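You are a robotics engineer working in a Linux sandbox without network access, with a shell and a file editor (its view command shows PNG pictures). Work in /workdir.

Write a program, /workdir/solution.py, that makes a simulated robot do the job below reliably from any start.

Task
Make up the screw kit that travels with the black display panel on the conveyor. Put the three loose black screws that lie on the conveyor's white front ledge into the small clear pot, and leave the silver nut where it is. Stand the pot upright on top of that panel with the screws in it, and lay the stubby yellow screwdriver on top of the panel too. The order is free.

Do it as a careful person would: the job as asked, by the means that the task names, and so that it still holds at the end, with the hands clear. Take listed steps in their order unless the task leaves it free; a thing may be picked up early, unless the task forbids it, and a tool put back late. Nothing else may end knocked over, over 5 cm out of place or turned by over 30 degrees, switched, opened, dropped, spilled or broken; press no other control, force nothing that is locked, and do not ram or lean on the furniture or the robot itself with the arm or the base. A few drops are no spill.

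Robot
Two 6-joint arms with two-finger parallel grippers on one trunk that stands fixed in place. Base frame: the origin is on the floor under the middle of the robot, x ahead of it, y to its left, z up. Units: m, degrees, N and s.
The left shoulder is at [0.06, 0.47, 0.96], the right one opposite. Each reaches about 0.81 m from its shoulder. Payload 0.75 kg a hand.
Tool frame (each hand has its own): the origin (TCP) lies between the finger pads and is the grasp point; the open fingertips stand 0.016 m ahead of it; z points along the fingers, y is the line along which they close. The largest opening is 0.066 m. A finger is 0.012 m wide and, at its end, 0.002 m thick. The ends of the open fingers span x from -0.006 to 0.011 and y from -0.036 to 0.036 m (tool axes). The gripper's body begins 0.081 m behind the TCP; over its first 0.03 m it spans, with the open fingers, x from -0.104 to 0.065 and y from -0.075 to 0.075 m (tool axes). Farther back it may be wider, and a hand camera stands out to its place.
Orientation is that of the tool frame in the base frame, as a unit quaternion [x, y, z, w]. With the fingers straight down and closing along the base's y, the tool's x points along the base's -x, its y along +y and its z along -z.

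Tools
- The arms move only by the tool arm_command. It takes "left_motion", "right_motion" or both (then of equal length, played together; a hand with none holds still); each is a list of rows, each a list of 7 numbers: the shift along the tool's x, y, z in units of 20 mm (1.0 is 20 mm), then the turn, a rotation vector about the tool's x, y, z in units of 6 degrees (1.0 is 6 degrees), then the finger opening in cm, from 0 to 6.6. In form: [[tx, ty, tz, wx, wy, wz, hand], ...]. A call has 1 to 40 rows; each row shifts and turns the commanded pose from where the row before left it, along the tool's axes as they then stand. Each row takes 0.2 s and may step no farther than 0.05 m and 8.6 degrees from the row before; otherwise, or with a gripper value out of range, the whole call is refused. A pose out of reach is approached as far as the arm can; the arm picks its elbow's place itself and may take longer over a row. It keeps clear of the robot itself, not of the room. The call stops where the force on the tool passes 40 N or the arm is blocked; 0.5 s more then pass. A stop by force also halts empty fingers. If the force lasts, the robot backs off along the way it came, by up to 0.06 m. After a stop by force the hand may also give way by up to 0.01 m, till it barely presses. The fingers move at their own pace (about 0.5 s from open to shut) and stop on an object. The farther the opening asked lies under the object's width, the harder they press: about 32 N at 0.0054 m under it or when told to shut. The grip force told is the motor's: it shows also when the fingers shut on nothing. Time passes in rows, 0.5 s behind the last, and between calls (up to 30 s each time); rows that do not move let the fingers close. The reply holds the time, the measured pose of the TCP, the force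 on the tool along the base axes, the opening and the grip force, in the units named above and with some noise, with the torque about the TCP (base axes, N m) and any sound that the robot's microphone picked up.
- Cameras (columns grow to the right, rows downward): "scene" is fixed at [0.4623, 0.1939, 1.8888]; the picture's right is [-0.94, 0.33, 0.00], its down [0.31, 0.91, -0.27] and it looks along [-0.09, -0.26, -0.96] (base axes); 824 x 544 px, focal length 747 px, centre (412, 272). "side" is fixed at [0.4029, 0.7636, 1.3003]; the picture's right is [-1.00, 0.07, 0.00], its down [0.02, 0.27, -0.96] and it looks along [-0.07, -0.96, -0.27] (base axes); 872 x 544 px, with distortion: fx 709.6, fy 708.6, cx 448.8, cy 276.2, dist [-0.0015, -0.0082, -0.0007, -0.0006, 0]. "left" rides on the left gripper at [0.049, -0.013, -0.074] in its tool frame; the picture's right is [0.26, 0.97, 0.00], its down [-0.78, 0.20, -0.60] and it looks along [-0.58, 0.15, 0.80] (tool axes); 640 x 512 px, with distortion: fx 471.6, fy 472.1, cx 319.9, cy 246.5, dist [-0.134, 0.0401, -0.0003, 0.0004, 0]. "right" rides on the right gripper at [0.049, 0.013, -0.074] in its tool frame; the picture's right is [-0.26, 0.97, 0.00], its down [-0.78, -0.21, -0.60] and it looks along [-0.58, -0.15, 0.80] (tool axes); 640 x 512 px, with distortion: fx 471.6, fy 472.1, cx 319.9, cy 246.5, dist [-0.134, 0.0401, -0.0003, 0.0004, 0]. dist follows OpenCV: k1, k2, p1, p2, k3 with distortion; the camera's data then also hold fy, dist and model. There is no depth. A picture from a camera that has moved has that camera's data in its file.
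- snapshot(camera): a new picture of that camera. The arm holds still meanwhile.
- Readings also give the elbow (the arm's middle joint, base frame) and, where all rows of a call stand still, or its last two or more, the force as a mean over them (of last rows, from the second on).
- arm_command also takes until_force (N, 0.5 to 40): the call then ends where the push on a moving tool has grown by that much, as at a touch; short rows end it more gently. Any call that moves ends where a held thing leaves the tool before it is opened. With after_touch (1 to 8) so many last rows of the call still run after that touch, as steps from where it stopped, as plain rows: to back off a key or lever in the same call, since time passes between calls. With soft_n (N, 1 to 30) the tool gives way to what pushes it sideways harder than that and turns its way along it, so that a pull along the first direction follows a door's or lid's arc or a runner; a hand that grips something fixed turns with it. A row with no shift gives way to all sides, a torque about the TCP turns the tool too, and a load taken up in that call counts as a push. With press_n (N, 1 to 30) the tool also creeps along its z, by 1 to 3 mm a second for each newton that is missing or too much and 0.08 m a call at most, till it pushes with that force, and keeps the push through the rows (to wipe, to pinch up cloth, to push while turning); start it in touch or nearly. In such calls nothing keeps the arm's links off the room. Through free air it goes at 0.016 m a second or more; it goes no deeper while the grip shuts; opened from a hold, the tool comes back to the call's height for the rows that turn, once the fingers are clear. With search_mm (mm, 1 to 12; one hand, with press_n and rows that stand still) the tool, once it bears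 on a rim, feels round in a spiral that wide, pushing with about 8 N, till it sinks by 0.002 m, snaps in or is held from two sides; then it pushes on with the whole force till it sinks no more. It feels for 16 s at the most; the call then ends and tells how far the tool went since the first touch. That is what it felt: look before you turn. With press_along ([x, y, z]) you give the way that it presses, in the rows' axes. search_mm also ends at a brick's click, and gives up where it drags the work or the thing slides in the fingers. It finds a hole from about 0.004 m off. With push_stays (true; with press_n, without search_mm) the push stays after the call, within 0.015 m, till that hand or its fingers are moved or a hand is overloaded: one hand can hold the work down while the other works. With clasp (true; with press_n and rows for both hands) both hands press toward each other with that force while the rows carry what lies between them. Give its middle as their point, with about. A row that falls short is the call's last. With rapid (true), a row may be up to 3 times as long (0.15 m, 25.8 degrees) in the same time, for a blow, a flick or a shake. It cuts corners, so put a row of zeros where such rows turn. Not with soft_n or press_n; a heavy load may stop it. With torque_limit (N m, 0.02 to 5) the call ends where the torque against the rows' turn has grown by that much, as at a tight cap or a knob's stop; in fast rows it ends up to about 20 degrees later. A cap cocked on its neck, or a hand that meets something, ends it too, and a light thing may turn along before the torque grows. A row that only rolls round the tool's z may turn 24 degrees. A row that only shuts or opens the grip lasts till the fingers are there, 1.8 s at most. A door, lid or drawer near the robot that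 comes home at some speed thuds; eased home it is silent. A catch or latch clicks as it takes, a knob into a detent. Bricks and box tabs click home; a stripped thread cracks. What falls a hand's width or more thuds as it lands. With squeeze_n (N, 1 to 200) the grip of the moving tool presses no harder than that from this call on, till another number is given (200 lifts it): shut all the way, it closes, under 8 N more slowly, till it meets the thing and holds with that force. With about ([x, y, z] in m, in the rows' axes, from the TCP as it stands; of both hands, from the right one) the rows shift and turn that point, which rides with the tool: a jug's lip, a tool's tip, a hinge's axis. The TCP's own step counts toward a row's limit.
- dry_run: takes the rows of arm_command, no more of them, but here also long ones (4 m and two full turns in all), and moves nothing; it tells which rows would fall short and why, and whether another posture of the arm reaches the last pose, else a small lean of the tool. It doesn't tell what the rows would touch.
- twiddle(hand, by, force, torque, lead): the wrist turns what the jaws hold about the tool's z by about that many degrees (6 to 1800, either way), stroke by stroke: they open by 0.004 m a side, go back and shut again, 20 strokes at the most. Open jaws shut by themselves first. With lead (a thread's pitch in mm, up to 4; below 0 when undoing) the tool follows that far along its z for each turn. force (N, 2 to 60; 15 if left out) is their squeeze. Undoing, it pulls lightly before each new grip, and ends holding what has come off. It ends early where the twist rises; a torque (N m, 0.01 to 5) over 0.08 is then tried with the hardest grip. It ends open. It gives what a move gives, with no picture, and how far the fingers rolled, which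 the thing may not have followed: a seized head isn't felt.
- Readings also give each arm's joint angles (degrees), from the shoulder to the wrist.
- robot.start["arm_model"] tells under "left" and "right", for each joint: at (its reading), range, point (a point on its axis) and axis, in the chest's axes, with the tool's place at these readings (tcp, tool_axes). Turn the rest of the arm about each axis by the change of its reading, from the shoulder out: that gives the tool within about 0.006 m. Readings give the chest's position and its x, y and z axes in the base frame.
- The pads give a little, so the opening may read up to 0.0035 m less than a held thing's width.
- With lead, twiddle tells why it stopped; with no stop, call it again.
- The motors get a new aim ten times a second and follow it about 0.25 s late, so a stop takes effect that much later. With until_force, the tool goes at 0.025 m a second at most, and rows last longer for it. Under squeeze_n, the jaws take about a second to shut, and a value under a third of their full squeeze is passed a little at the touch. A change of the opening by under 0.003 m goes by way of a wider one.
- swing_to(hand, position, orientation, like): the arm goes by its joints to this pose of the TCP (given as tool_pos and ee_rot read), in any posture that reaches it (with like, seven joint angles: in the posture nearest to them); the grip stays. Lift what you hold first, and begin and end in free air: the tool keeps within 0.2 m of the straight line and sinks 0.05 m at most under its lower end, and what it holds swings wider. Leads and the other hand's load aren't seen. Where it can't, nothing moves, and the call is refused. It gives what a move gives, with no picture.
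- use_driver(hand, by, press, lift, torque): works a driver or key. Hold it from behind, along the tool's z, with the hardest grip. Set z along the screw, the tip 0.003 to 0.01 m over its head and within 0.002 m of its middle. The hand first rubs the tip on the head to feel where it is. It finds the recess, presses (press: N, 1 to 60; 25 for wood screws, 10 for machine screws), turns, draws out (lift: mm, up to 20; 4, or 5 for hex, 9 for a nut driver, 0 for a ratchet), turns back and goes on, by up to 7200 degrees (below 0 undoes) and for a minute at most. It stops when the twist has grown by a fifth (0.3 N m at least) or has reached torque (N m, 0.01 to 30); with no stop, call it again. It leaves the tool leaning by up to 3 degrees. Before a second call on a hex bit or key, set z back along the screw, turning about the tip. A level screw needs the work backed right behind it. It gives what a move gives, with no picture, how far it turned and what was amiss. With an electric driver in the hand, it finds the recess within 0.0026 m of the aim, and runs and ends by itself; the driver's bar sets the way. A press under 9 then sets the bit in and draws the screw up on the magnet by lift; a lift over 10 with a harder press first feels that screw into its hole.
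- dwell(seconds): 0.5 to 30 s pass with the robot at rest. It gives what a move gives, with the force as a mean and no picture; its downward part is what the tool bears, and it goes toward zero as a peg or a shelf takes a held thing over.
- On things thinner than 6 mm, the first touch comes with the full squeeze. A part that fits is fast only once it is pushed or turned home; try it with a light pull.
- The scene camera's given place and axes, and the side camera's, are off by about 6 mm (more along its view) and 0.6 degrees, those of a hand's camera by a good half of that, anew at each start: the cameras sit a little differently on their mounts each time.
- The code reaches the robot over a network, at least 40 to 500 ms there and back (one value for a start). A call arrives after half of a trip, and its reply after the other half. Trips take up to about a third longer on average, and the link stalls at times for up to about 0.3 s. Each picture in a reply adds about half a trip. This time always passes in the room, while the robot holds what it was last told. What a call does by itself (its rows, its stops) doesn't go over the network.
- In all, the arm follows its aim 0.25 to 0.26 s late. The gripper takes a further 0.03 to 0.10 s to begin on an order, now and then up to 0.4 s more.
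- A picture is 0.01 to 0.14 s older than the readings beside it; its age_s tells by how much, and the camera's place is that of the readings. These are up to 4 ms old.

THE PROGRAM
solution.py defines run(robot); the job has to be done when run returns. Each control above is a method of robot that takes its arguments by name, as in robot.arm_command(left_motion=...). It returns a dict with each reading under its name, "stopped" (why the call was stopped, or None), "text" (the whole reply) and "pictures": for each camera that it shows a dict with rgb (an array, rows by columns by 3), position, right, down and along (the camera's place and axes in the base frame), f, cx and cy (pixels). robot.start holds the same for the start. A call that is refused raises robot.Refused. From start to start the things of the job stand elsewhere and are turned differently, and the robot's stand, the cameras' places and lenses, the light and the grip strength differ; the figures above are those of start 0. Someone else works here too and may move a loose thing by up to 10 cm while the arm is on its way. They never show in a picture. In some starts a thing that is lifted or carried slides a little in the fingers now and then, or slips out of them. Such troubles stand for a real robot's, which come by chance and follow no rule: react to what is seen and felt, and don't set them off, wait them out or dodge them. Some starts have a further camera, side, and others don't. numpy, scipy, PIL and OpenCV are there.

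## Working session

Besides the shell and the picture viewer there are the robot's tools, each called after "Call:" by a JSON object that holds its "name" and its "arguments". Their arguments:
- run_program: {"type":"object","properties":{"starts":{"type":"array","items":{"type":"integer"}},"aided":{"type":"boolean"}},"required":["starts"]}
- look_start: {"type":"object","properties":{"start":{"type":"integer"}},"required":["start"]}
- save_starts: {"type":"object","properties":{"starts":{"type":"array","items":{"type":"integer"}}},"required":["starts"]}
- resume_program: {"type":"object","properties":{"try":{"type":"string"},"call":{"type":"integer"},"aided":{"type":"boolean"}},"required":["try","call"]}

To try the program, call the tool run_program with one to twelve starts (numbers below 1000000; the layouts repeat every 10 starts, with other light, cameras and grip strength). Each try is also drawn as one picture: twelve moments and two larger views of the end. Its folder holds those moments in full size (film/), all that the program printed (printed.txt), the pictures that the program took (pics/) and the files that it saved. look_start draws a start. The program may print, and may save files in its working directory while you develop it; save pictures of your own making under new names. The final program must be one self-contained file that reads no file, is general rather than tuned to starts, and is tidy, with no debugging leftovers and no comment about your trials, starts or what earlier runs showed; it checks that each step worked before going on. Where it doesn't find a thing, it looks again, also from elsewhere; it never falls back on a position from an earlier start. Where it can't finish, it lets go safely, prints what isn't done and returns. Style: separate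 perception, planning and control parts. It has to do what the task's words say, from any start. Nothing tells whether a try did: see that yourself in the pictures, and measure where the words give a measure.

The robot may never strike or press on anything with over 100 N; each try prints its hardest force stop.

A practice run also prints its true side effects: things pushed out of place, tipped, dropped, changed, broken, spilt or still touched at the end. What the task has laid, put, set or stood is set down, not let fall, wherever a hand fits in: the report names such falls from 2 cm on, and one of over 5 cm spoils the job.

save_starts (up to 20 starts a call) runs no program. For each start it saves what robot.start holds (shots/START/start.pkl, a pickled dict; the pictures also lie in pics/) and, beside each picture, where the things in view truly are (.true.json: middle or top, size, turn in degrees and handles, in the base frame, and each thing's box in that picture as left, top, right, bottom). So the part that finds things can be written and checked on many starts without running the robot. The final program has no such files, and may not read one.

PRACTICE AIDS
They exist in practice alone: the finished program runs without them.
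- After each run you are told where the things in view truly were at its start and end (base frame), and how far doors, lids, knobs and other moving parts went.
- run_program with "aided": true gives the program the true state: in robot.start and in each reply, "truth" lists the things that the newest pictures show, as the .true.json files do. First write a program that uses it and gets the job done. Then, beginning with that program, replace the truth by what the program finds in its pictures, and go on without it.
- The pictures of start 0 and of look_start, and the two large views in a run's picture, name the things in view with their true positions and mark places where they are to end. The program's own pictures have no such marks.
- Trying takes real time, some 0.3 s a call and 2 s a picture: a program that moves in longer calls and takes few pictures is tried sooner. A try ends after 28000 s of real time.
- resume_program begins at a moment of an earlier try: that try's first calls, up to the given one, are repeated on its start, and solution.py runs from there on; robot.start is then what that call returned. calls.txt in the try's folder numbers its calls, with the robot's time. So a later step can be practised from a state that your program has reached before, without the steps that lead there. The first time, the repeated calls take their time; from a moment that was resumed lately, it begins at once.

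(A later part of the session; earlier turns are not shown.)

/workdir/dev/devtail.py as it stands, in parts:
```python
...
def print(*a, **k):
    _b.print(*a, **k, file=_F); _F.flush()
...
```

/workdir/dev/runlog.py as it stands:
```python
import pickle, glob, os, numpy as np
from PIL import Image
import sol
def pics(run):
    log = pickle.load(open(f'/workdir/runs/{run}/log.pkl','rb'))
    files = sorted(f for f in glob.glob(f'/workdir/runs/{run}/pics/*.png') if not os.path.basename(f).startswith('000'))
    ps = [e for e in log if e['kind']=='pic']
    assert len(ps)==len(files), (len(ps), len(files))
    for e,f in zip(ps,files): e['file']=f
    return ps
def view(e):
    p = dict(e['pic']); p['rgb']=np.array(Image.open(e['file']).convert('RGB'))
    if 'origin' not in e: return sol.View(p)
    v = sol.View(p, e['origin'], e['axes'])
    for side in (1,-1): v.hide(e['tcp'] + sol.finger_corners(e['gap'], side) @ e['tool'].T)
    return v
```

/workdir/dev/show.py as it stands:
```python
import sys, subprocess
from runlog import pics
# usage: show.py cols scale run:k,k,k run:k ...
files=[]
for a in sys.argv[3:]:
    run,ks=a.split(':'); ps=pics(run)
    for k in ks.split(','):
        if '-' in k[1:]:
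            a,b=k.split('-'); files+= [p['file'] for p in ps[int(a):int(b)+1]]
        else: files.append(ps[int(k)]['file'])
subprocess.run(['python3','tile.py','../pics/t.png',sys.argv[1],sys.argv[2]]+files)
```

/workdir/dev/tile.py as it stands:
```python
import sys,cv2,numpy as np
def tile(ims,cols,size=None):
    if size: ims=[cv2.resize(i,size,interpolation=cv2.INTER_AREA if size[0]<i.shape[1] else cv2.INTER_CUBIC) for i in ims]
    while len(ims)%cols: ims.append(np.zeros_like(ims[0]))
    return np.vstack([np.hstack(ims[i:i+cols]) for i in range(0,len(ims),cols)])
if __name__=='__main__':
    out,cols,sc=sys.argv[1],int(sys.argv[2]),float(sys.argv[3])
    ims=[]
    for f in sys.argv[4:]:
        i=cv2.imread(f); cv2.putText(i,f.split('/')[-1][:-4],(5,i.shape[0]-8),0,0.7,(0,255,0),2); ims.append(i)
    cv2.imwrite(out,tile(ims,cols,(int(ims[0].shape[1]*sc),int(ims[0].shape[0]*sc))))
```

```bash
cd /workdir/runs && grep -B3 "Setback" 026_start162/trace.txt | grep "pic\|see" | tr '\n' ' ' | cut -c1-900; echo; grep -m1 -B9 "Setback" 026_start162/trace.txt | cut -c1-200; for s in 161 164 160; do echo == $s; grep -B6 "Setback" 026_start$s/trace.txt | cut -c1-190; done
```

```text
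#  pic 11 right > see (right) -> None  Setback: the screw is not seen where it was #  pic 25 right > see (right) -> None  Setback: the screw is not seen where it was #  pic 38 right > see (right) -> None  Setback: the screw is not seen where it was #  pic 43 right > see (right) -> None  Setback: the screw is not seen where it was #  pic 48 right > see (right) -> None  Setback: the screw is not seen where it was #  pic 53 right > see (right) -> None  Setback: the screw is not seen where it was #  pic 58 right > see (right) -> None  Setback: the screw is not seen where it was #  pic 63 right > see (right) -> None  Setback: the screw is not seen where it was #  pic 68 right > see (right) -> None  Setback: the screw is not seen where it was #  pic 73 right > see (right) -> None  Setback: the screw is not seen where it was #  pic 78 right > see (right) -> None  Setback: the screw is not seen 

~  r t=112.0 to [ 0.3083 -0.0748  0.9632] by [ 1.  -5.1 -1.5] err [-2.1  0.6 -6.2] F [ 4.8 13.3  1.8] gap 0.0401
~  r t=113.5 to [ 0.3083 -0.0748  0.9632] by [ 2.1 -0.6  6.2] err [-0.7 -0.8 -2.7] F [-0.7 -0.6 -7.4] gap 0.0401
#  pic 10 right
> see (right) -> screw[ 0.3121 -0.0723  0.9035]@8/f0.9000 
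~    set_fingers tcp [ 0.3081 -0.0754  0.9614] F [ 0.7  2.5 -5.1] gap 0.0201
~  r t=117.7 to [ 0.3088 -0.075   0.9292] by [  0.7   0.4 -32.2] err [ 1.1 -0.1  3.1] F [0.3 1.7 6.2] gap 0.0201
~  r t=119.3 to [ 0.3088 -0.075   0.9292] by [-1.1  0.1 -3.1] err [ 0.5 -0.2 -1.3] F [1.  1.  5.7] gap 0.0201
#  pic 11 right
> see (right) -> None 
Setback: the screw is not seen where it was
== 161
~  l t=47.5 to [0.2713 0.1929 0.9211] by [  1.6   1.2 -34.9] err [ 2.8 -1.   3.5] F [ 0.9 -2.1  6.9] gap 0.054
~  l t=48.9 to [0.2713 0.1929 0.9211] by [-2.8  1.  -3.5] err [ 1.4  1.5 -0.7] F [  6.9 -10.1   1.1] gap 0.054
~    set_fingers tcp [0.2724 0.1943 0.9203] F [ 7.1 -8.1 -0.2] gap 0.0348
> grip (screwdriver[0.273  0.1926 0.9165]@14/f0.9000, att[14. 12.  0.]) -> screwdriver[0.2747 0.1938 0.9165]@14/f0.9000 
> take (screwdriver[0.2942 0.2013 0.9165]@11/f0.9000, patch[0.522  0.1827 1.021 ]) -> (left, screwdriver[0.2747 0.1938 0.9165]@14/f0.9000, [0.15 att[14. 12.  0.] [0.2724 0.1943 0.9203]], [2.
~  l t=51.9 to [0.2724 0.1943 0.9683] by [ 0.  0. 48.] err [-1.5 -3.2 -3. ] F [  0.4  -0.5 -10.1] gap 0.0067
Setback: the screwdriver is not held: the gap is 7 mm
#  TEXT 53.0 ['stopped in row 2 (left hand): the held thing left the tool; the commanded pose is now the measured one']
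Setback: the left arm was stopped in row 2 (left hand): the held thing left the tool; the commanded pose is now the measured one
--
> see (left) -> screw[0.3142 0.0022 0.9035]@-9/f0.9000 
~    set_fingers tcp [0.3127 0.0028 0.9631] F [-0.3  2.2  3.9] gap 0.0198
~  l t=126.2 to [0.3126 0.0046 0.9294] by [ -0.1   1.8 -33.7] err [1.3 1.3 0.7] F [ 1.1 -3.5  6.7] gap 0.0198
~  l t=127.6 to [0.3126 0.0046 0.9294] by [-1.3 -1.3 -0.7] err [-0.4 -0.6  0.2] F [-8.3 16.7 -0.6] gap 0.0198
#  pic 14 left
> see (left) -> None 
Setback: the screw is not seen where it was
--
~    set_fingers tcp [0.314  0.006  0.9594] F [  6.4 -15.9   3.4] gap 0.0199
~  l t=154.3 to [0.3124 0.0048 0.9294] by [ -1.6  -1.2 -30. ] err [-1.8  0.5 -2.3] F [ 2.7 -3.3  5.9] gap 0.0199
~  l t=155.7 to [0.3124 0.0048 0.9294] by [ 1.8 -0.5  2.3] err [ 1.   1.1 -0.1] F [-10.   18.1  -4. ] gap 0.0199
~  l t=157.1 to [0.3124 0.0048 0.9294] by [-1.  -1.1  0.1] err [ 0.3 -0.5  0.6] F [-8.8 19.1 -3.6] gap 0.0199
#  pic 19 left
> see (left) -> None 
Setback: the screw is not seen where it was
--
#  pic 33 left
> see (left) -> screw[0.3139 0.0026 0.9035]@-10/f0.9000 
~    set_fingers tcp [0.3133 0.004  0.9591] F [  3.2 -11.1   3.7] gap 0.0198
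~  l t=241.7 to [0.3122 0.0039 0.9288] by [ -1.1  -0.1 -30.3] err [-0.5 -0.7 -1.2] F [ 2.2 -3.9  6.4] gap 0.0198
#  pic 34 left
> see (left) -> None 
Setback: the screw is not seen where it was
== 164
~  l t=42.0 to [0.3271 0.1553 0.9186] by [ -2.   -0.7 -36.2] err [ 2.2 -1.5  2.5] F [0.6 0.  6.6] gap 0.054
~  l t=43.2 to [0.3271 0.1553 0.9186] by [-2.2  1.5 -2.5] err [-1.2  0.  -2.1] F [ 7.5 -8.2 -0.2] gap 0.054
~    set_fingers tcp [0.3256 0.1553 0.9163] F [ 4.8 -7.2  1.6] gap 0.0346
> grip (screwdriver[0.33   0.1536 0.9165]@143/f0.9000, att[323.  30.   0.]) -> screwdriver[0.3304 0.1528 0.9165]@142/f0.9000 
> take (screwdriver[0.3299 0.1368 0.9165]@144/f0.9000, patch[0.518  0.1727 1.021 ]) -> (left, screwdriver[0.3304 0.1528 0.9165]@142/f0.9000, [0.75 att[323.  30.   0.] [0.3256 0.1553 0.9163]]
~  l t=45.8 to [0.3256 0.1553 0.9643] by [ 0.  0. 48.] err [ 0.1 -0.6 -3.4] F [ 2.1 -1.1 -8.4] gap 0.0
Setback: the screwdriver is not held: the gap is 0 mm
#  TEXT 46.7 ['stopped in row 2 (left hand): the held thing left the tool; the commanded pose is now the measured one']
Setback: the left arm was stopped in row 2 (left hand): the held thing left the tool; the commanded pose is now the measured one
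== 160
~  l t=32.2 to [0.3263 0.4408 1.1   ] by [-23.3   2.6 114.9] err [ 1.3  1.3 -5. ] F [ 0.5 -1.5 -9. ] gap 0.066
~  l t=36.4 to [0.26 0.47 1.1 ] by [-67.6  27.9   5. ] err [-1.4  0.6  1.8] F [11.5 -0.6  6.6] gap 0.066
> choose_hand (.) -> (left, ([1.44 att[31. 42.  0.] [0.3919 0.1687 0.9162]], [3.41 att[346.  42.   0.] [0.573  0.1254 1.0372]])) 
~  l t=44.4 to [0.26 0.47 1.1 ] by [ 1.8 -0.6 -1.5] err [-0.5 -0.7 -2.4] F [-2.  -1.1  2.8] gap 0.066
~  l t=47.6 to [0.3707 0.1558 0.9852] by [ 111.2 -313.5 -112.4] err [ 1.2  2.4 -3.7] F [-8.2 13.3 -0.8] gap 0.066
#  pic 4 left
Setback: the screwdriver is not seen where it was
--
~  l t=54.8 to [0.26 0.47 1.1 ] by [-86.7 287.7   7. ] err [-3.2 -0.3  4.6] F [11.2 -1.   6.2] gap 0.066
#  pic 5 scene
> map_scene () -> None (screwdriver[0.3945 0.1703 0.9165]@-149/f0.9000, pot[ 0.3639 -0.098   0.93  ]@0/f0.9000, screw[0.3691 0.0262 0.9035]@168/f0.9000, screw[ 0.3878 -0.1834  0.9035]@13/f0.
> choose_hand (.) -> (left, ([1.44 att[31. 42.  0.] [0.3919 0.1687 0.9162]], [3.41 att[346.  42.   0.] [0.573  0.1254 1.0372]])) 
~  l t=61.9 to [0.3707 0.1559 0.9852] by [ 114.1 -313.9 -119.5] err [ 0.5 -3.6  2.7] F [-6.3 15.1 -1.6] gap 0.066
#  pic 6 left
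Setback: the screwdriver is not seen where it was
```

```bash
cd /workdir/dev && python3 show.py 3 0.8 026_start162:11,25 026_start161:14,19 026_start160:4,6; sed -n '/pic 6 left/,/take/p' ../runs/026_start160/trace.txt | grep -v "^~" | cut -c1-220
```

```text
#  pic 6 left
Setback: the screwdriver is not seen where it was
#  pic 7 scene
> map_scene () -> None (pot[ 0.3639 -0.098   0.93  ]@0/f0.9000, screw[0.3691 0.0262 0.9035]@168/f0.9000, screw[ 0.3878 -0.1834  0.9035]@14/f0.9000, screw[ 0.3875 -0.0478  0.9035]@-12/f0.9000)
#  pic 8 right
#  pic 9 right
> choose_hand (.) -> (right, ([0.08 att[-15.  27.   0.] [ 0.3719 -0.3978  1.0971]])) 
#  pic 10 right
> choose_hand (.) -> (right, ([0.00 att[ 0. 27.  0.] [ 0.3716 -0.32    1.0971]])) 
#  pic 11 right
> choose_hand (.) -> (right, ([0.00 att[ 0. 27.  0.] [ 0.3716 -0.24    1.0971]])) 
#  pic 12 right
> choose_hand (.) -> (right, ([0.00 att[ 0. 27.  0.] [ 0.3716 -0.16    1.0971]])) 
#  pic 13 right
> choose_hand (.) -> (right, ([0.00 att[ 0. 27.  0.] [ 0.3716 -0.08    1.0971]])) 
#  pic 14 right
> choose_hand (.) -> (right, ([0.22 att[30. 31.  0.] [ 0.3608 -0.0111  1.0964]])) 
#  pic 15 right
> choose_hand (.) -> (right, ([0.96 att[30. 43.  0.] [0.3243 0.0478 1.094 ]])) 
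#  pic 16 right
> choose_hand (.) -> (left, ([1.44 att[32. 42.  0.] [0.3839 0.1779 0.9162]], [3.45 att[347.  42.   0.] [0.573  0.1254 1.0372]])) 
#  pic 17 left
> look_closer (left, screwdriver[0.3866 0.1795 0.9165]@-148/f0.9000, att[32. 42.  0.]) -> screwdriver[0.3715 0.2005 0.9165]@-146/f0.9000 (screwdriver[0.3715 0.2005 0.9165]@-146/f0.9000, screw[0.3371 0.0565 0.9035]@165/f0
#  pic 18 left
> see (left) -> screwdriver[0.3748 0.1984 0.9165]@-147/f0.9000 
#  pic 19 left
> see (left) -> screwdriver[0.375  0.1979 0.9165]@-147/f0.9000 
> grip (screwdriver[0.3715 0.2005 0.9165]@-146/f0.9000, att[34. 36.  0.]) -> screwdriver[0.375  0.1979 0.9165]@-147/f0.9000 
> take (screwdriver[0.3866 0.1795 0.9165]@-148/f0.9000, patch[0.576  0.1247 1.021 ]) -> (left, screwdriver[0.375  0.1979 0.9165]@-147/f0.9000, [1.07 att[34. 36.  0.] [0.3713 0.1962 0.9167]], [3.29 att[349.  36.   0.] [0.
```

View /workdir/pics/t.png

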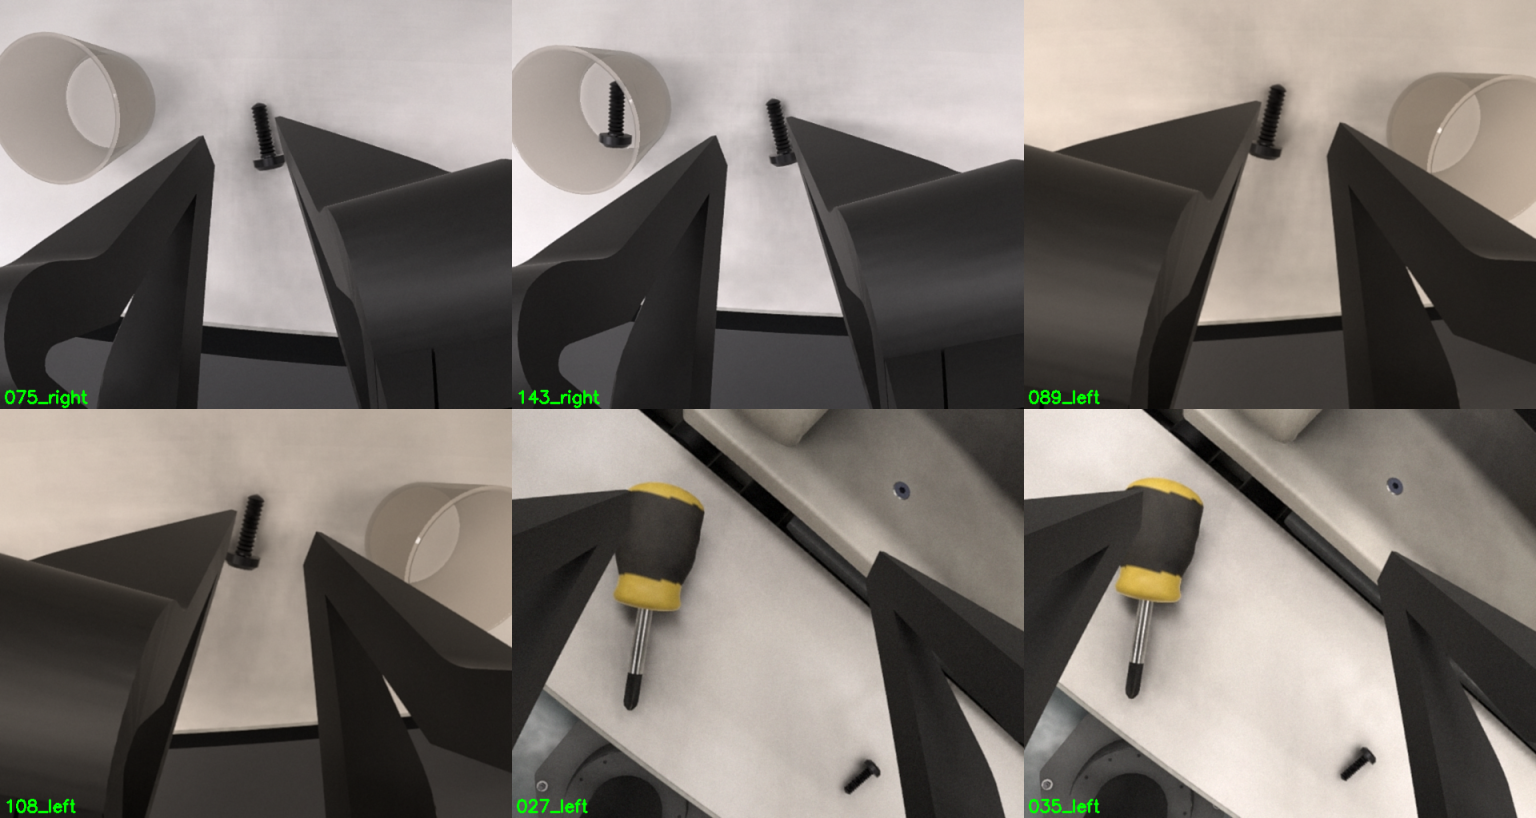

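```bash
cd /workdir/runs && for r in 026_start166 023_start152 026_start167; do echo == $r; grep -m7 "map_scene\|take \|look_closer\|choose" $r/trace.txt | cut -c1-260; done; cd ../dev; cat > h5.py <<'E'
import glob,re,numpy as np
for f in sorted(glob.glob('../runs/02[0236]*/trace.txt')+glob.glob('../runs/019*/trace.txt')):
    o=[]
    for l in open(f):
        m=re.match(r'> look_closer \((\w+), (\w+)\[([^\]]*)\].*?-> \w+\[([^\]]*)\]',l)
        if m:
            d=(np.fromstring(m[4],sep=' ')-np.fromstring(m[3],sep=' '))[:2]*1e3
            o.append(f'{m[1][0]}{m[2][-1]}({d[0]:.0f},{d[1]:.0f})')
    print(f.split('/')[2][-3:],' '.join(o[:6]))
E
python3 h5.py
```

```text
== 026_start166
> map_scene () -> None (screwdriver[0.3777 0.0859 0.9165]@138/f0.9000, pot[ 0.3814 -0.1104  0.93  ]@0/f0.9000, screw[0.36   0.0324 0.9035]@170/f0.9000, screw[ 0.3789 -0.1794  0.9035]@13/f0.9000, screw[ 0.3786 -0.0425  0.9035]@-14/f0.9000)
> choose_hand (.) -> (left, ([1.44 att[318.  42.   0.] [0.3753 0.088  0.9162]], [2.93 att[348.  42.   0.] [0.585  0.1353 1.0372]])) 
> look_closer (left, screwdriver[0.3777 0.0859 0.9165]@138/f0.9000, att[318.  42.   0.]) -> screwdriver[0.3776 0.0948 0.9165]@139/f0.9000 (screwdriver[0.3776 0.0948 0.9165]@139/f0.9000, screw[0.3591 0.0461 0.9035]@167/f0.9000, screw[ 0.3795 -0.0238  0.9035]@-4
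> take (screwdriver[0.3777 0.0859 0.9165]@138/f0.9000, patch[0.568  0.1347 1.021 ]) -> (left, screwdriver[0.3805 0.0947 0.9165]@138/f0.9000, [1.51 att[319.  42.   0.] [0.3787 0.0974 0.9159]], [2.76 att[349.  42.   0.] [0.5849 0.1441 1.0369]]) 
> map_scene () -> None (screwdriver[0.5908 0.1368 1.0375]@170/f1.0210, pot[ 0.3814 -0.1104  0.93  ]@0/f0.9000, screw[0.36   0.0323 0.9035]@170/f0.9000, screw[ 0.3789 -0.1794  0.9035]@13/f0.9000, screw[ 0.3786 -0.0425  0.9035]@-14/f0.9000)
> choose_hand (.) -> (right, ([0.36 att[13. 12.  0.] [ 0.3772 -0.1798  0.9162]], [0.25 att[0. 8. 0.] [ 0.3777 -0.1104  0.9385]])) 
> look_closer (right, screw[ 0.3789 -0.1794  0.9035]@13/f0.9000, att[13. 12.  0.]) -> screw[ 0.3692 -0.1818  0.9035]@11/f0.9000 (pot[ 0.3738 -0.1129  0.93  ]@0/f0.9000, screw[ 0.3692 -0.1818  0.9035]@11/f0.9000, screwdriver[0.581  0.1344 1.0375]@170/f1.0210, s
== 023_start152
> map_scene () -> None (screwdriver[0.314  0.2676 0.9165]@-146/f0.9000, pot[ 0.3182 -0.035   0.93  ]@0/f0.9000, screw[0.2901 0.1236 0.9035]@167/f0.9000, screw[0.3078 0.0496 0.9035]@-12/f0.9000, screw[ 0.3068 -0.0863  0.9035]@13/f0.9000)
> choose_hand (.) -> (left, ([0.26 att[34. 18.  0.] [0.3107 0.2655 0.9204]], [2.53 att[364.  18.   0.] [0.516  0.2212 1.0414]])) 
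> look_closer (left, screwdriver[0.314  0.2676 0.9165]@-146/f0.9000, att[34. 18.  0.]) -> screwdriver[0.3301 0.2716 0.9165]@-151/f0.9000 (screwdriver[0.3301 0.2716 0.9165]@-151/f0.9000, pot[ 0.3343 -0.031   0.93  ]@0/f0.9000, screw[0.3062 0.1276 0.9035]@167/f0
> take (screwdriver[0.314  0.2676 0.9165]@-146/f0.9000, patch[0.4999 0.2216 1.021 ]) -> (left, screwdriver[0.327  0.2707 0.9165]@-151/f0.9000, [0.27 att[29. 18.  0.] [0.323  0.2697 0.9202]], [2.78 att[359.  18.   0.] [0.5122 0.2257 1.0412]]) 
> map_scene () -> None (screwdriver[0.5056 0.2231 1.0375]@-178/f1.0210, pot[ 0.3181 -0.0351  0.93  ]@0/f0.9000, screw[0.2901 0.1236 0.9035]@167/f0.9000, screw[0.3078 0.0496 0.9035]@-12/f0.9000, screw[ 0.3068 -0.0863  0.9035]@12/f0.9000)
> choose_hand (.) -> (left, ([0.33 att[-12.   6.   4.] [0.3072 0.0487 0.9168]], [0.71 att[330.  16.   0.] [ 0.314  -0.0327  0.9377]])) 
> look_closer (left, screw[0.3078 0.0496 0.9035]@-12/f0.9000, att[-12.   6.   4.]) -> screw[0.3233 0.0531 0.9035]@-14/f0.9000 (pot[ 0.3309 -0.0313  0.93  ]@0/f0.9000, screw[0.3233 0.0531 0.9035]@-14/f0.9000, screwdriver[0.5211 0.2266 1.0375]@-178/f1.0210, scre
== 026_start167
> map_scene () -> None (screwdriver[0.2827 0.2229 0.9165]@43/f0.9000, pot[ 0.3063 -0.0581  0.93  ]@0/f0.9000, screw[0.3089 0.0755 0.9035]@168/f0.9000, screw[ 0.3273 -0.1354  0.9035]@11/f0.9000, screw[0.3269 0.0012 0.9035]@-15/f0.9000)
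> choose_hand (.) -> (left, ([0.26 att[43. 18.  0.] [0.2798 0.2203 0.9204]], [2.52 att[358.  18.   0.] [0.4741 0.1768 1.0414]])) 
> look_closer (left, screwdriver[0.2827 0.2229 0.9165]@43/f0.9000, att[43. 18.  0.]) -> screwdriver[0.2982 0.1999 0.9165]@52/f0.9000 (screwdriver[0.2982 0.1999 0.9165]@52/f0.9000, pot[ 0.3218 -0.0811  0.93  ]@0/f0.9000, screw[0.3244 0.0524 0.9035]@168/f0.9000,
> take (screwdriver[0.2827 0.2229 0.9165]@43/f0.9000, patch[0.518  0.1767 1.021 ]) -> (left, screwdriver[0.296  0.2008 0.9165]@50/f0.9000, [0.55 att[52. 24.  0.] [0.2932 0.1975 0.9182]], [2.74 att[352.  24.   0.] [0.4894 0.1542 1.0392]]) 
> map_scene () -> None (screwdriver[0.4995 0.1557 1.0375]@-17/f1.0210, pot[ 0.3064 -0.0581  0.93  ]@0/f0.9000, screw[0.3089 0.0755 0.9035]@168/f0.9000, screw[ 0.3273 -0.1354  0.9035]@11/f0.9000, screw[0.3269 0.0012 0.9035]@-15/f0.9000)
> choose_hand (.) -> (right, ([0.29 att[11.  6. -4.] [ 0.3267 -0.1346  0.9168]], [0.04 att[15.  4.  0.] [ 0.3033 -0.0589  0.9388]])) 
> look_closer (right, screw[ 0.3273 -0.1354  0.9035]@11/f0.9000, att[11.  6. -4.]) -> screw[ 0.3237 -0.1287  0.9035]@15/f0.9000 (pot[ 0.3003 -0.0543  0.93  ]@0/f0.9000, screw[ 0.3237 -0.1287  0.9035]@15/f0.9000, screwdriver[0.4959 0.1625 1.0375]@-17/f1.0210, s
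101 lr(-18,-13) rw(-5,-9) lw(-15,-11) rw(-3,-10) lt(-12,-4)
110 lr(-8,23) rw(-2,3) rw(-3,4) rw(-4,3) lt(-1,25)
120 lr(-16,22) rw(-12,-4) rw(-11,-4) rw(-13,-6) lt(-4,19)
121 lr(-4,-4) rw(8,-2) lw(-4,-4) rw(10,-1) lt(-2,0)
122 lr(-10,-3) rw(-21,15) lw(-10,1) lw(-12,-1) lt(-18,-2)
123 lr(17,4) lr(15,3) rw(6,11) lw(13,9) rw(6,11) lt(7,4)
126 lr(16,18) rw(8,3) rw(11,1) rw(7,4)
128 lr(-13,-19) lw(-8,-11) lw(-8,-13) rw(0,-8) lt(-5,-6)
224 lr(7,15) rw(10,-12) lw(4,15) lw(5,14) lt(7,16)
234 lr(6,6) lw(2,8) lw(0,8) rw(12,-14) lt(7,9)
275 lr(6,-2) lw(6,2) lw(5,3) rw(1,-0) lt(-1,0)
299 lr(8,-5) rw(15,-4) rw(19,-5) rw(20,-5) lt(19,-2)
126 lr(17,18) rw(8,2) rw(10,1) rw(10,2) lt(14,20)
130 lr(-8,29) rw(-5,7) rw(-3,6) rw(-9,7) lt(2,27)
131 lr(-2,-6) rw(4,-4) lw(-2,-6) lw(-2,-6) lt(-0,-2)
132 lr(7,-15) rw(-7,-0) lw(9,-11) lw(8,-11)
133 lr(1,11) rw(-5,11) lw(-2,13) rw(-5,14) lt(-8,6)
134 lr(2,12) lr(-0,11) rw(7,-12) lw(0,11) lw(2,12) lt(3,12)
135 lr(12,-3) rw(3,2) lw(9,4) lw(8,3) lt(3,-1)
137 lr(11,-2) rw(5,5) lw(8,-2) rw(5,5) lt(3,-5)
136 lr(14,9) rw(2,-10) rw(7,-11) rw(5,-11) lt(11,12)
138 lr(-10,-20) rw(5,-14) lw(-3,-13) lw(-4,-17) lt(2,-14)
139 lr(-1,-0) rw(1,-13) rw(5,-11) rw(1,-12) rw(6,-10) lt(2,-2)
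140 lr(-15,21) rw(-8,-1) rw(-6,-1)
141 lr(-4,-11) rw(1,-8) lw(-4,-10) lw(-5,-10) lt(-3,-8)
142 lr(4,-20) rw(-7,-8) lw(4,-18) lw(3,-18) lt(-3,-21)
143 lr(2,-16) rw(-6,-10) lw(-0,-11) rw(-5,-11) lt(-8,-16)
144 lr(1,1) lr(1,3) lr(2,3) rw(13,-18) lw(-1,2) lw(0,4)
145 lr(4,3) lr(2,4) rw(-4,6) lw(3,8) lw(3,7) lt(-2,5)
146 lr(4,3) rw(2,-17) rw(3,-16) rw(3,-16) rw(4,-16) lt(6,2)
147 lr(3,-27) lw(5,-22) lw(5,-22) rw(8,-12) lt(2,-24)
148 lr(-21,10) rw(-9,14) lw(-16,11) lw(-16,12) lt(-12,17)
138 lr(-9,-20) rw(4,-14) lw(-4,-17) lw(-4,-13) lt(2,-15)
139 lr(-1,-0) rw(1,-12) rw(6,-10) rw(5,-11) lt(2,-2)
140 lr(-16,22) rw(-8,-1) rw(-6,-1) rw(-12,-3) lt(-5,18)
150 lr(1,23) rw(11,-2) rw(12,-2) rw(12,-1) lt(14,10)
151 lr(-13,-12) rw(-5,-3) lw(-11,-7) lw(-11,-6) lt(-7,-4)
152 lr(16,4) lw(15,4) lw(16,5) rw(6,15) rw(6,15) lt(11,2)
153 lr(23,-2) rw(11,5) lw(18,2) rw(11,7) lt(11,-3)
154 lr(-2,8) rw(5,-19) lw(-5,8) lw(-4,8) lt(0,8)
155 lr(5,7) rw(-2,13) lw(3,13) lw(2,13) rt(-3,16) rw(-2,15)
156 lr(8,16) rw(5,-11) rw(5,-9) rw(5,-9) lt(11,13)
157 lr(4,-16) rw(4,-7) lw(3,-12) lw(2,-12) lt(-3,-13)
159 lr(-1,-21) rw(8,-26) lw(-1,-24) rw(11,-28) lt(5,-18)
138 lr(-10,-21) rw(5,-14) lw(-4,-16) lw(-4,-14) lt(2,-14)
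158 lr(-13,-19) rw(3,-11) lw(-11,-15) lw(-10,-12) lt(-9,-8)
160 lr(-15,21) rw(-14,6) rw(-11,5) rw(-12,6) lt(-6,27)
161 lr(-21,-9) lr(-21,-9) lw(-21,-11) lw(-21,-11) lw(-22,-10) lw(-21,-10)
162 lr(-7,-6) rw(-23,6) lw(-9,-8) rw(-23,7) lw(-6,-5) rw(-23,7)
163 lr(2,-1) rw(-6,-3) lw(1,0) rw(-7,-1) lt(-4,-6)
164 lr(0,17) lr(0,17) rw(2,-5) lw(-3,17) lw(-1,19) lt(1,18)
165 lr(9,-3) rw(4,3) lw(8,4) lw(7,5) lt(1,4)
166 lr(-0,9) rw(-10,-2) rw(-6,-5) rw(-7,-4) lt(-3,15)
167 lr(16,-23) rw(-4,7) lw(-5,3) rw(-4,6) lt(-10,1)
168 lr(-29,-19) lw(-24,-11) lw(-24,-14) rw(-14,-7) lt(-20,-7)
169 lr(-19,-5) rw(-11,-16) rw(-7,-15) rw(-9,-15) rw(-11,-14) lt(-15,-6)
```

```bash
cd /workdir/runs && for r in 026_start166 023_start152 026_start167; do echo == $r; grep "map_scene\|take " $r/trace.txt | cut -c1-120;  done; tail -22 026_start166/trace.txt | cut -c1-220
```

```text
== 026_start166
> map_scene () -> None (screwdriver[0.3777 0.0859 0.9165]@138/f0.9000, pot[ 0.3814 -0.1104  0.93  ]@0/f0.9000, screw[0.3
> take (screwdriver[0.3777 0.0859 0.9165]@138/f0.9000, patch[0.568  0.1347 1.021 ]) -> (left, screwdriver[0.3805 0.0947 
> map_scene () -> None (screwdriver[0.5908 0.1368 1.0375]@170/f1.0210, pot[ 0.3814 -0.1104  0.93  ]@0/f0.9000, screw[0.3
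> take (screw[ 0.3789 -0.1794  0.9035]@13/f0.9000, None) -> (right, screw[ 0.3712 -0.1825  0.9022]@10/f0.8987, [0.39 att
> map_scene () -> None (screwdriver[0.5908 0.1368 1.0375]@170/f1.0210, pot[ 0.3822 -0.1084  0.93  ]@0/f0.9000, screw[0.3
> take (screw[0.36   0.0324 0.9035]@170/f0.9000, None) -> (right, screw[0.3546 0.0282 0.9019]@167/f0.8984, [1.95 att[346
> map_scene () -> None (screwdriver[0.5908 0.1368 1.0375]@170/f1.0210, pot[ 0.3821 -0.1071  0.93  ]@0/f0.9000, screw[ 0.
> take (screw[ 0.3786 -0.0425  0.9035]@-14/f0.9000, None) -> (right, screw[ 0.3728 -0.0464  0.9025]@-14/f0.8990, [0.39 a
> map_scene () -> None (screwdriver[0.5908 0.1368 1.0375]@170/f1.0210, pot[ 0.3834 -0.1029  0.93  ]@0/f0.9000)
> take (pot[ 0.3834 -0.1029  0.93  ]@0/f0.9000, patch[0.568 0.07  1.021]) -> (left, pot[ 0.3837 -0.0887  0.93  ]@0/f0.90
> map_scene () -> None (screwdriver[0.5908 0.1368 1.0375]@170/f1.0210)
== 023_start152
> map_scene () -> None (screwdriver[0.314  0.2676 0.9165]@-146/f0.9000, pot[ 0.3182 -0.035   0.93  ]@0/f0.9000, screw[0.
> take (screwdriver[0.314  0.2676 0.9165]@-146/f0.9000, patch[0.4999 0.2216 1.021 ]) -> (left, screwdriver[0.327  0.2707
> map_scene () -> None (screwdriver[0.5056 0.2231 1.0375]@-178/f1.0210, pot[ 0.3181 -0.0351  0.93  ]@0/f0.9000, screw[0.
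> take (screw[0.3078 0.0496 0.9035]@-12/f0.9000, None) -> (left, screw[0.3188 0.0531 0.9033]@-13/f0.8998, [0.37 att[-14.
> map_scene () -> None (screwdriver[0.5056 0.2231 1.0375]@-178/f1.0210, pot[ 0.3187 -0.034   0.93  ]@0/f0.9000, screw[0.
> take (screw[0.2902 0.1236 0.9035]@167/f0.9000, None) -> (left, screw[0.3014 0.1282 0.9028]@165/f0.8993, [0.10 att[346.
> map_scene () -> None (screwdriver[0.5056 0.2231 1.0375]@-178/f1.0210, pot[ 0.3185 -0.0328  0.93  ]@0/f0.9000, screw[ 0
> map_scene () -> None (screwdriver[0.5056 0.2231 1.0375]@-178/f1.0210, pot[ 0.3185 -0.0328  0.93  ]@0/f0.9000, screw[ 0
> take (screw[ 0.3068 -0.0863  0.9035]@12/f0.9000, None) -> (right, screw[ 0.3165 -0.0767  0.9049]@7/f0.9014, [1.23 att[
> map_scene () -> None (screwdriver[0.5056 0.2231 1.0375]@-178/f1.0210, pot[ 0.3183 -0.0322  0.93  ]@0/f0.9000)
> take (pot[ 0.3183 -0.0322  0.93  ]@0/f0.9000, patch[0.4994 0.157  1.021 ]) -> (left, pot[ 0.3276 -0.0302  0.93  ]@0/f0
> map_scene () -> None (pot[0.4805 0.1353 1.051 ]@0/f1.0210, screwdriver[0.5507 0.2391 1.0375]@159/f1.0210)
== 026_start167
> map_scene () -> None (screwdriver[0.2827 0.2229 0.9165]@43/f0.9000, pot[ 0.3063 -0.0581  0.93  ]@0/f0.9000, screw[0.30
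> take (screwdriver[0.2827 0.2229 0.9165]@43/f0.9000, patch[0.518  0.1767 1.021 ]) -> (left, screwdriver[0.296  0.2008 0
> map_scene () -> None (screwdriver[0.4995 0.1557 1.0375]@-17/f1.0210, pot[ 0.3064 -0.0581  0.93  ]@0/f0.9000, screw[0.3
> take (screw[ 0.3273 -0.1354  0.9035]@11/f0.9000, None) -> (right, screw[ 0.3212 -0.1278  0.9027]@14/f0.8992, [0.37 att
> map_scene () -> None (screwdriver[0.4995 0.1557 1.0375]@-17/f1.0210, pot[ 0.3095 -0.0592  0.93  ]@0/f0.9000, screw[0.3
> take (screw[0.3089 0.0755 0.9035]@168/f0.9000, None) -> (left, screw[0.3028 0.0802 0.9045]@170/f0.9010, [0.11 att[350.
> map_scene () -> None (screwdriver[0.4995 0.1557 1.0375]@-17/f1.0210, pot[ 0.3079 -0.0568  0.93  ]@0/f0.9000, screw[0.3
> take (screw[0.3269 0.0012 0.9035]@-15/f0.9000, None) -> (right, screw[0.3206 0.0094 0.9024]@-10/f0.8989, [1.04 att[-11
> map_scene () -> None (screwdriver[0.4995 0.1557 1.0375]@-17/f1.0210, pot[ 0.308  -0.0571  0.93  ]@0/f0.9000)
> take (pot[ 0.308  -0.0571  0.93  ]@0/f0.9000, patch[0.518 0.112 1.021]) -> (left, pot[ 0.2966 -0.0551  0.93  ]@0/f0.90
> map_scene () -> None (pot[0.4945 0.0704 1.051 ]@0/f1.0210, screwdriver[0.4994 0.1523 1.0375]@-17/f1.0210)
~    touch_down tcp [0.5447 0.0632 1.0478] F [ 19.5 -16.8   6.9] gap 0.0344
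~    touch_down tcp [0.5447 0.063  1.0476] F [ 15.8 -13.6   4.4] gap 0.0344
~    touch_down tcp [0.544  0.0623 1.0469] F [ 18.  -16.2   5.8] gap 0.0344
~    touch_down tcp [0.5439 0.0619 1.0451] F [ 16.4 -15.2   5.2] gap 0.0344
~    touch_down tcp [0.5438 0.0623 1.0423] F [ 18.3 -18.3   6.5] gap 0.0344
~    touch_down tcp [0.5439 0.0622 1.0424] F [ 15.6 -14.3   5.4] gap 0.0344
~    touch_down tcp [0.5439 0.0622 1.0423] F [ 18.9 -17.7   6.4] gap 0.0344
~    touch_down tcp [0.544  0.0622 1.0422] F [ 16.3 -15.5   6.9] gap 0.0344
~    touch_down tcp [0.5439 0.0625 1.0423] F [ 18.4 -17.7   7.6] gap 0.0344
~    touch_down tcp [0.5421 0.0639 1.0426] F [-6.   6.3 -8.4] gap 0.0344
~    set_fingers tcp [0.5419 0.0637 1.0441] F [-5.9  4.9 -7.3] gap 0.0408
~    set_fingers tcp [0.5426 0.0641 1.0449] F [ 3.4 -2.7 -0.9] gap 0.0536
~  l t=377.5 to [0.5185 0.0754 1.1147] by [-24.1  11.3  69.8] err [ 0.8 -0.5  5.9] F [ 0.3  0.8 -8.5] gap 0.0536
~  l t=382.2 to [0.2601 0.4699 1.1   ] by [-259.2  395.   -20.6] err [-1.6  1.5 10.1] F [ 9.7 -1.2  5.8] gap 0.0656
#  pic 48 scene
> map_scene () -> None (screwdriver[0.5908 0.1368 1.0375]@170/f1.0210)
> choose_hand (.) -> (left, ([0.93 att[-15.  43.   0.] [0.5166 0.0727 1.094 ]])) 
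~  l t=391.6 to [0.5166 0.0727 1.094 ] by [ 258.3 -398.6  -16. ] err [-5.3 -3.7 -1.9] F [-15.   15.3  -7.8] gap 0.0656
~  l t=393.0 to [0.5166 0.0727 1.094 ] by [5.3 3.7 1.9] err [-1.  -0.4 -2.2] F [-14.2  16.9  -9.1] gap 0.0656
#  pic 49 left
~  l t=398.8 to [0.2601 0.4699 1.1   ] by [-255.8  398.5    7.9] err [-3.1 -0.8 -0.3] F [10.4 -1.4  6.8] gap 0.0656
Done: the pot with the screws and the screwdriver are on the panel
```

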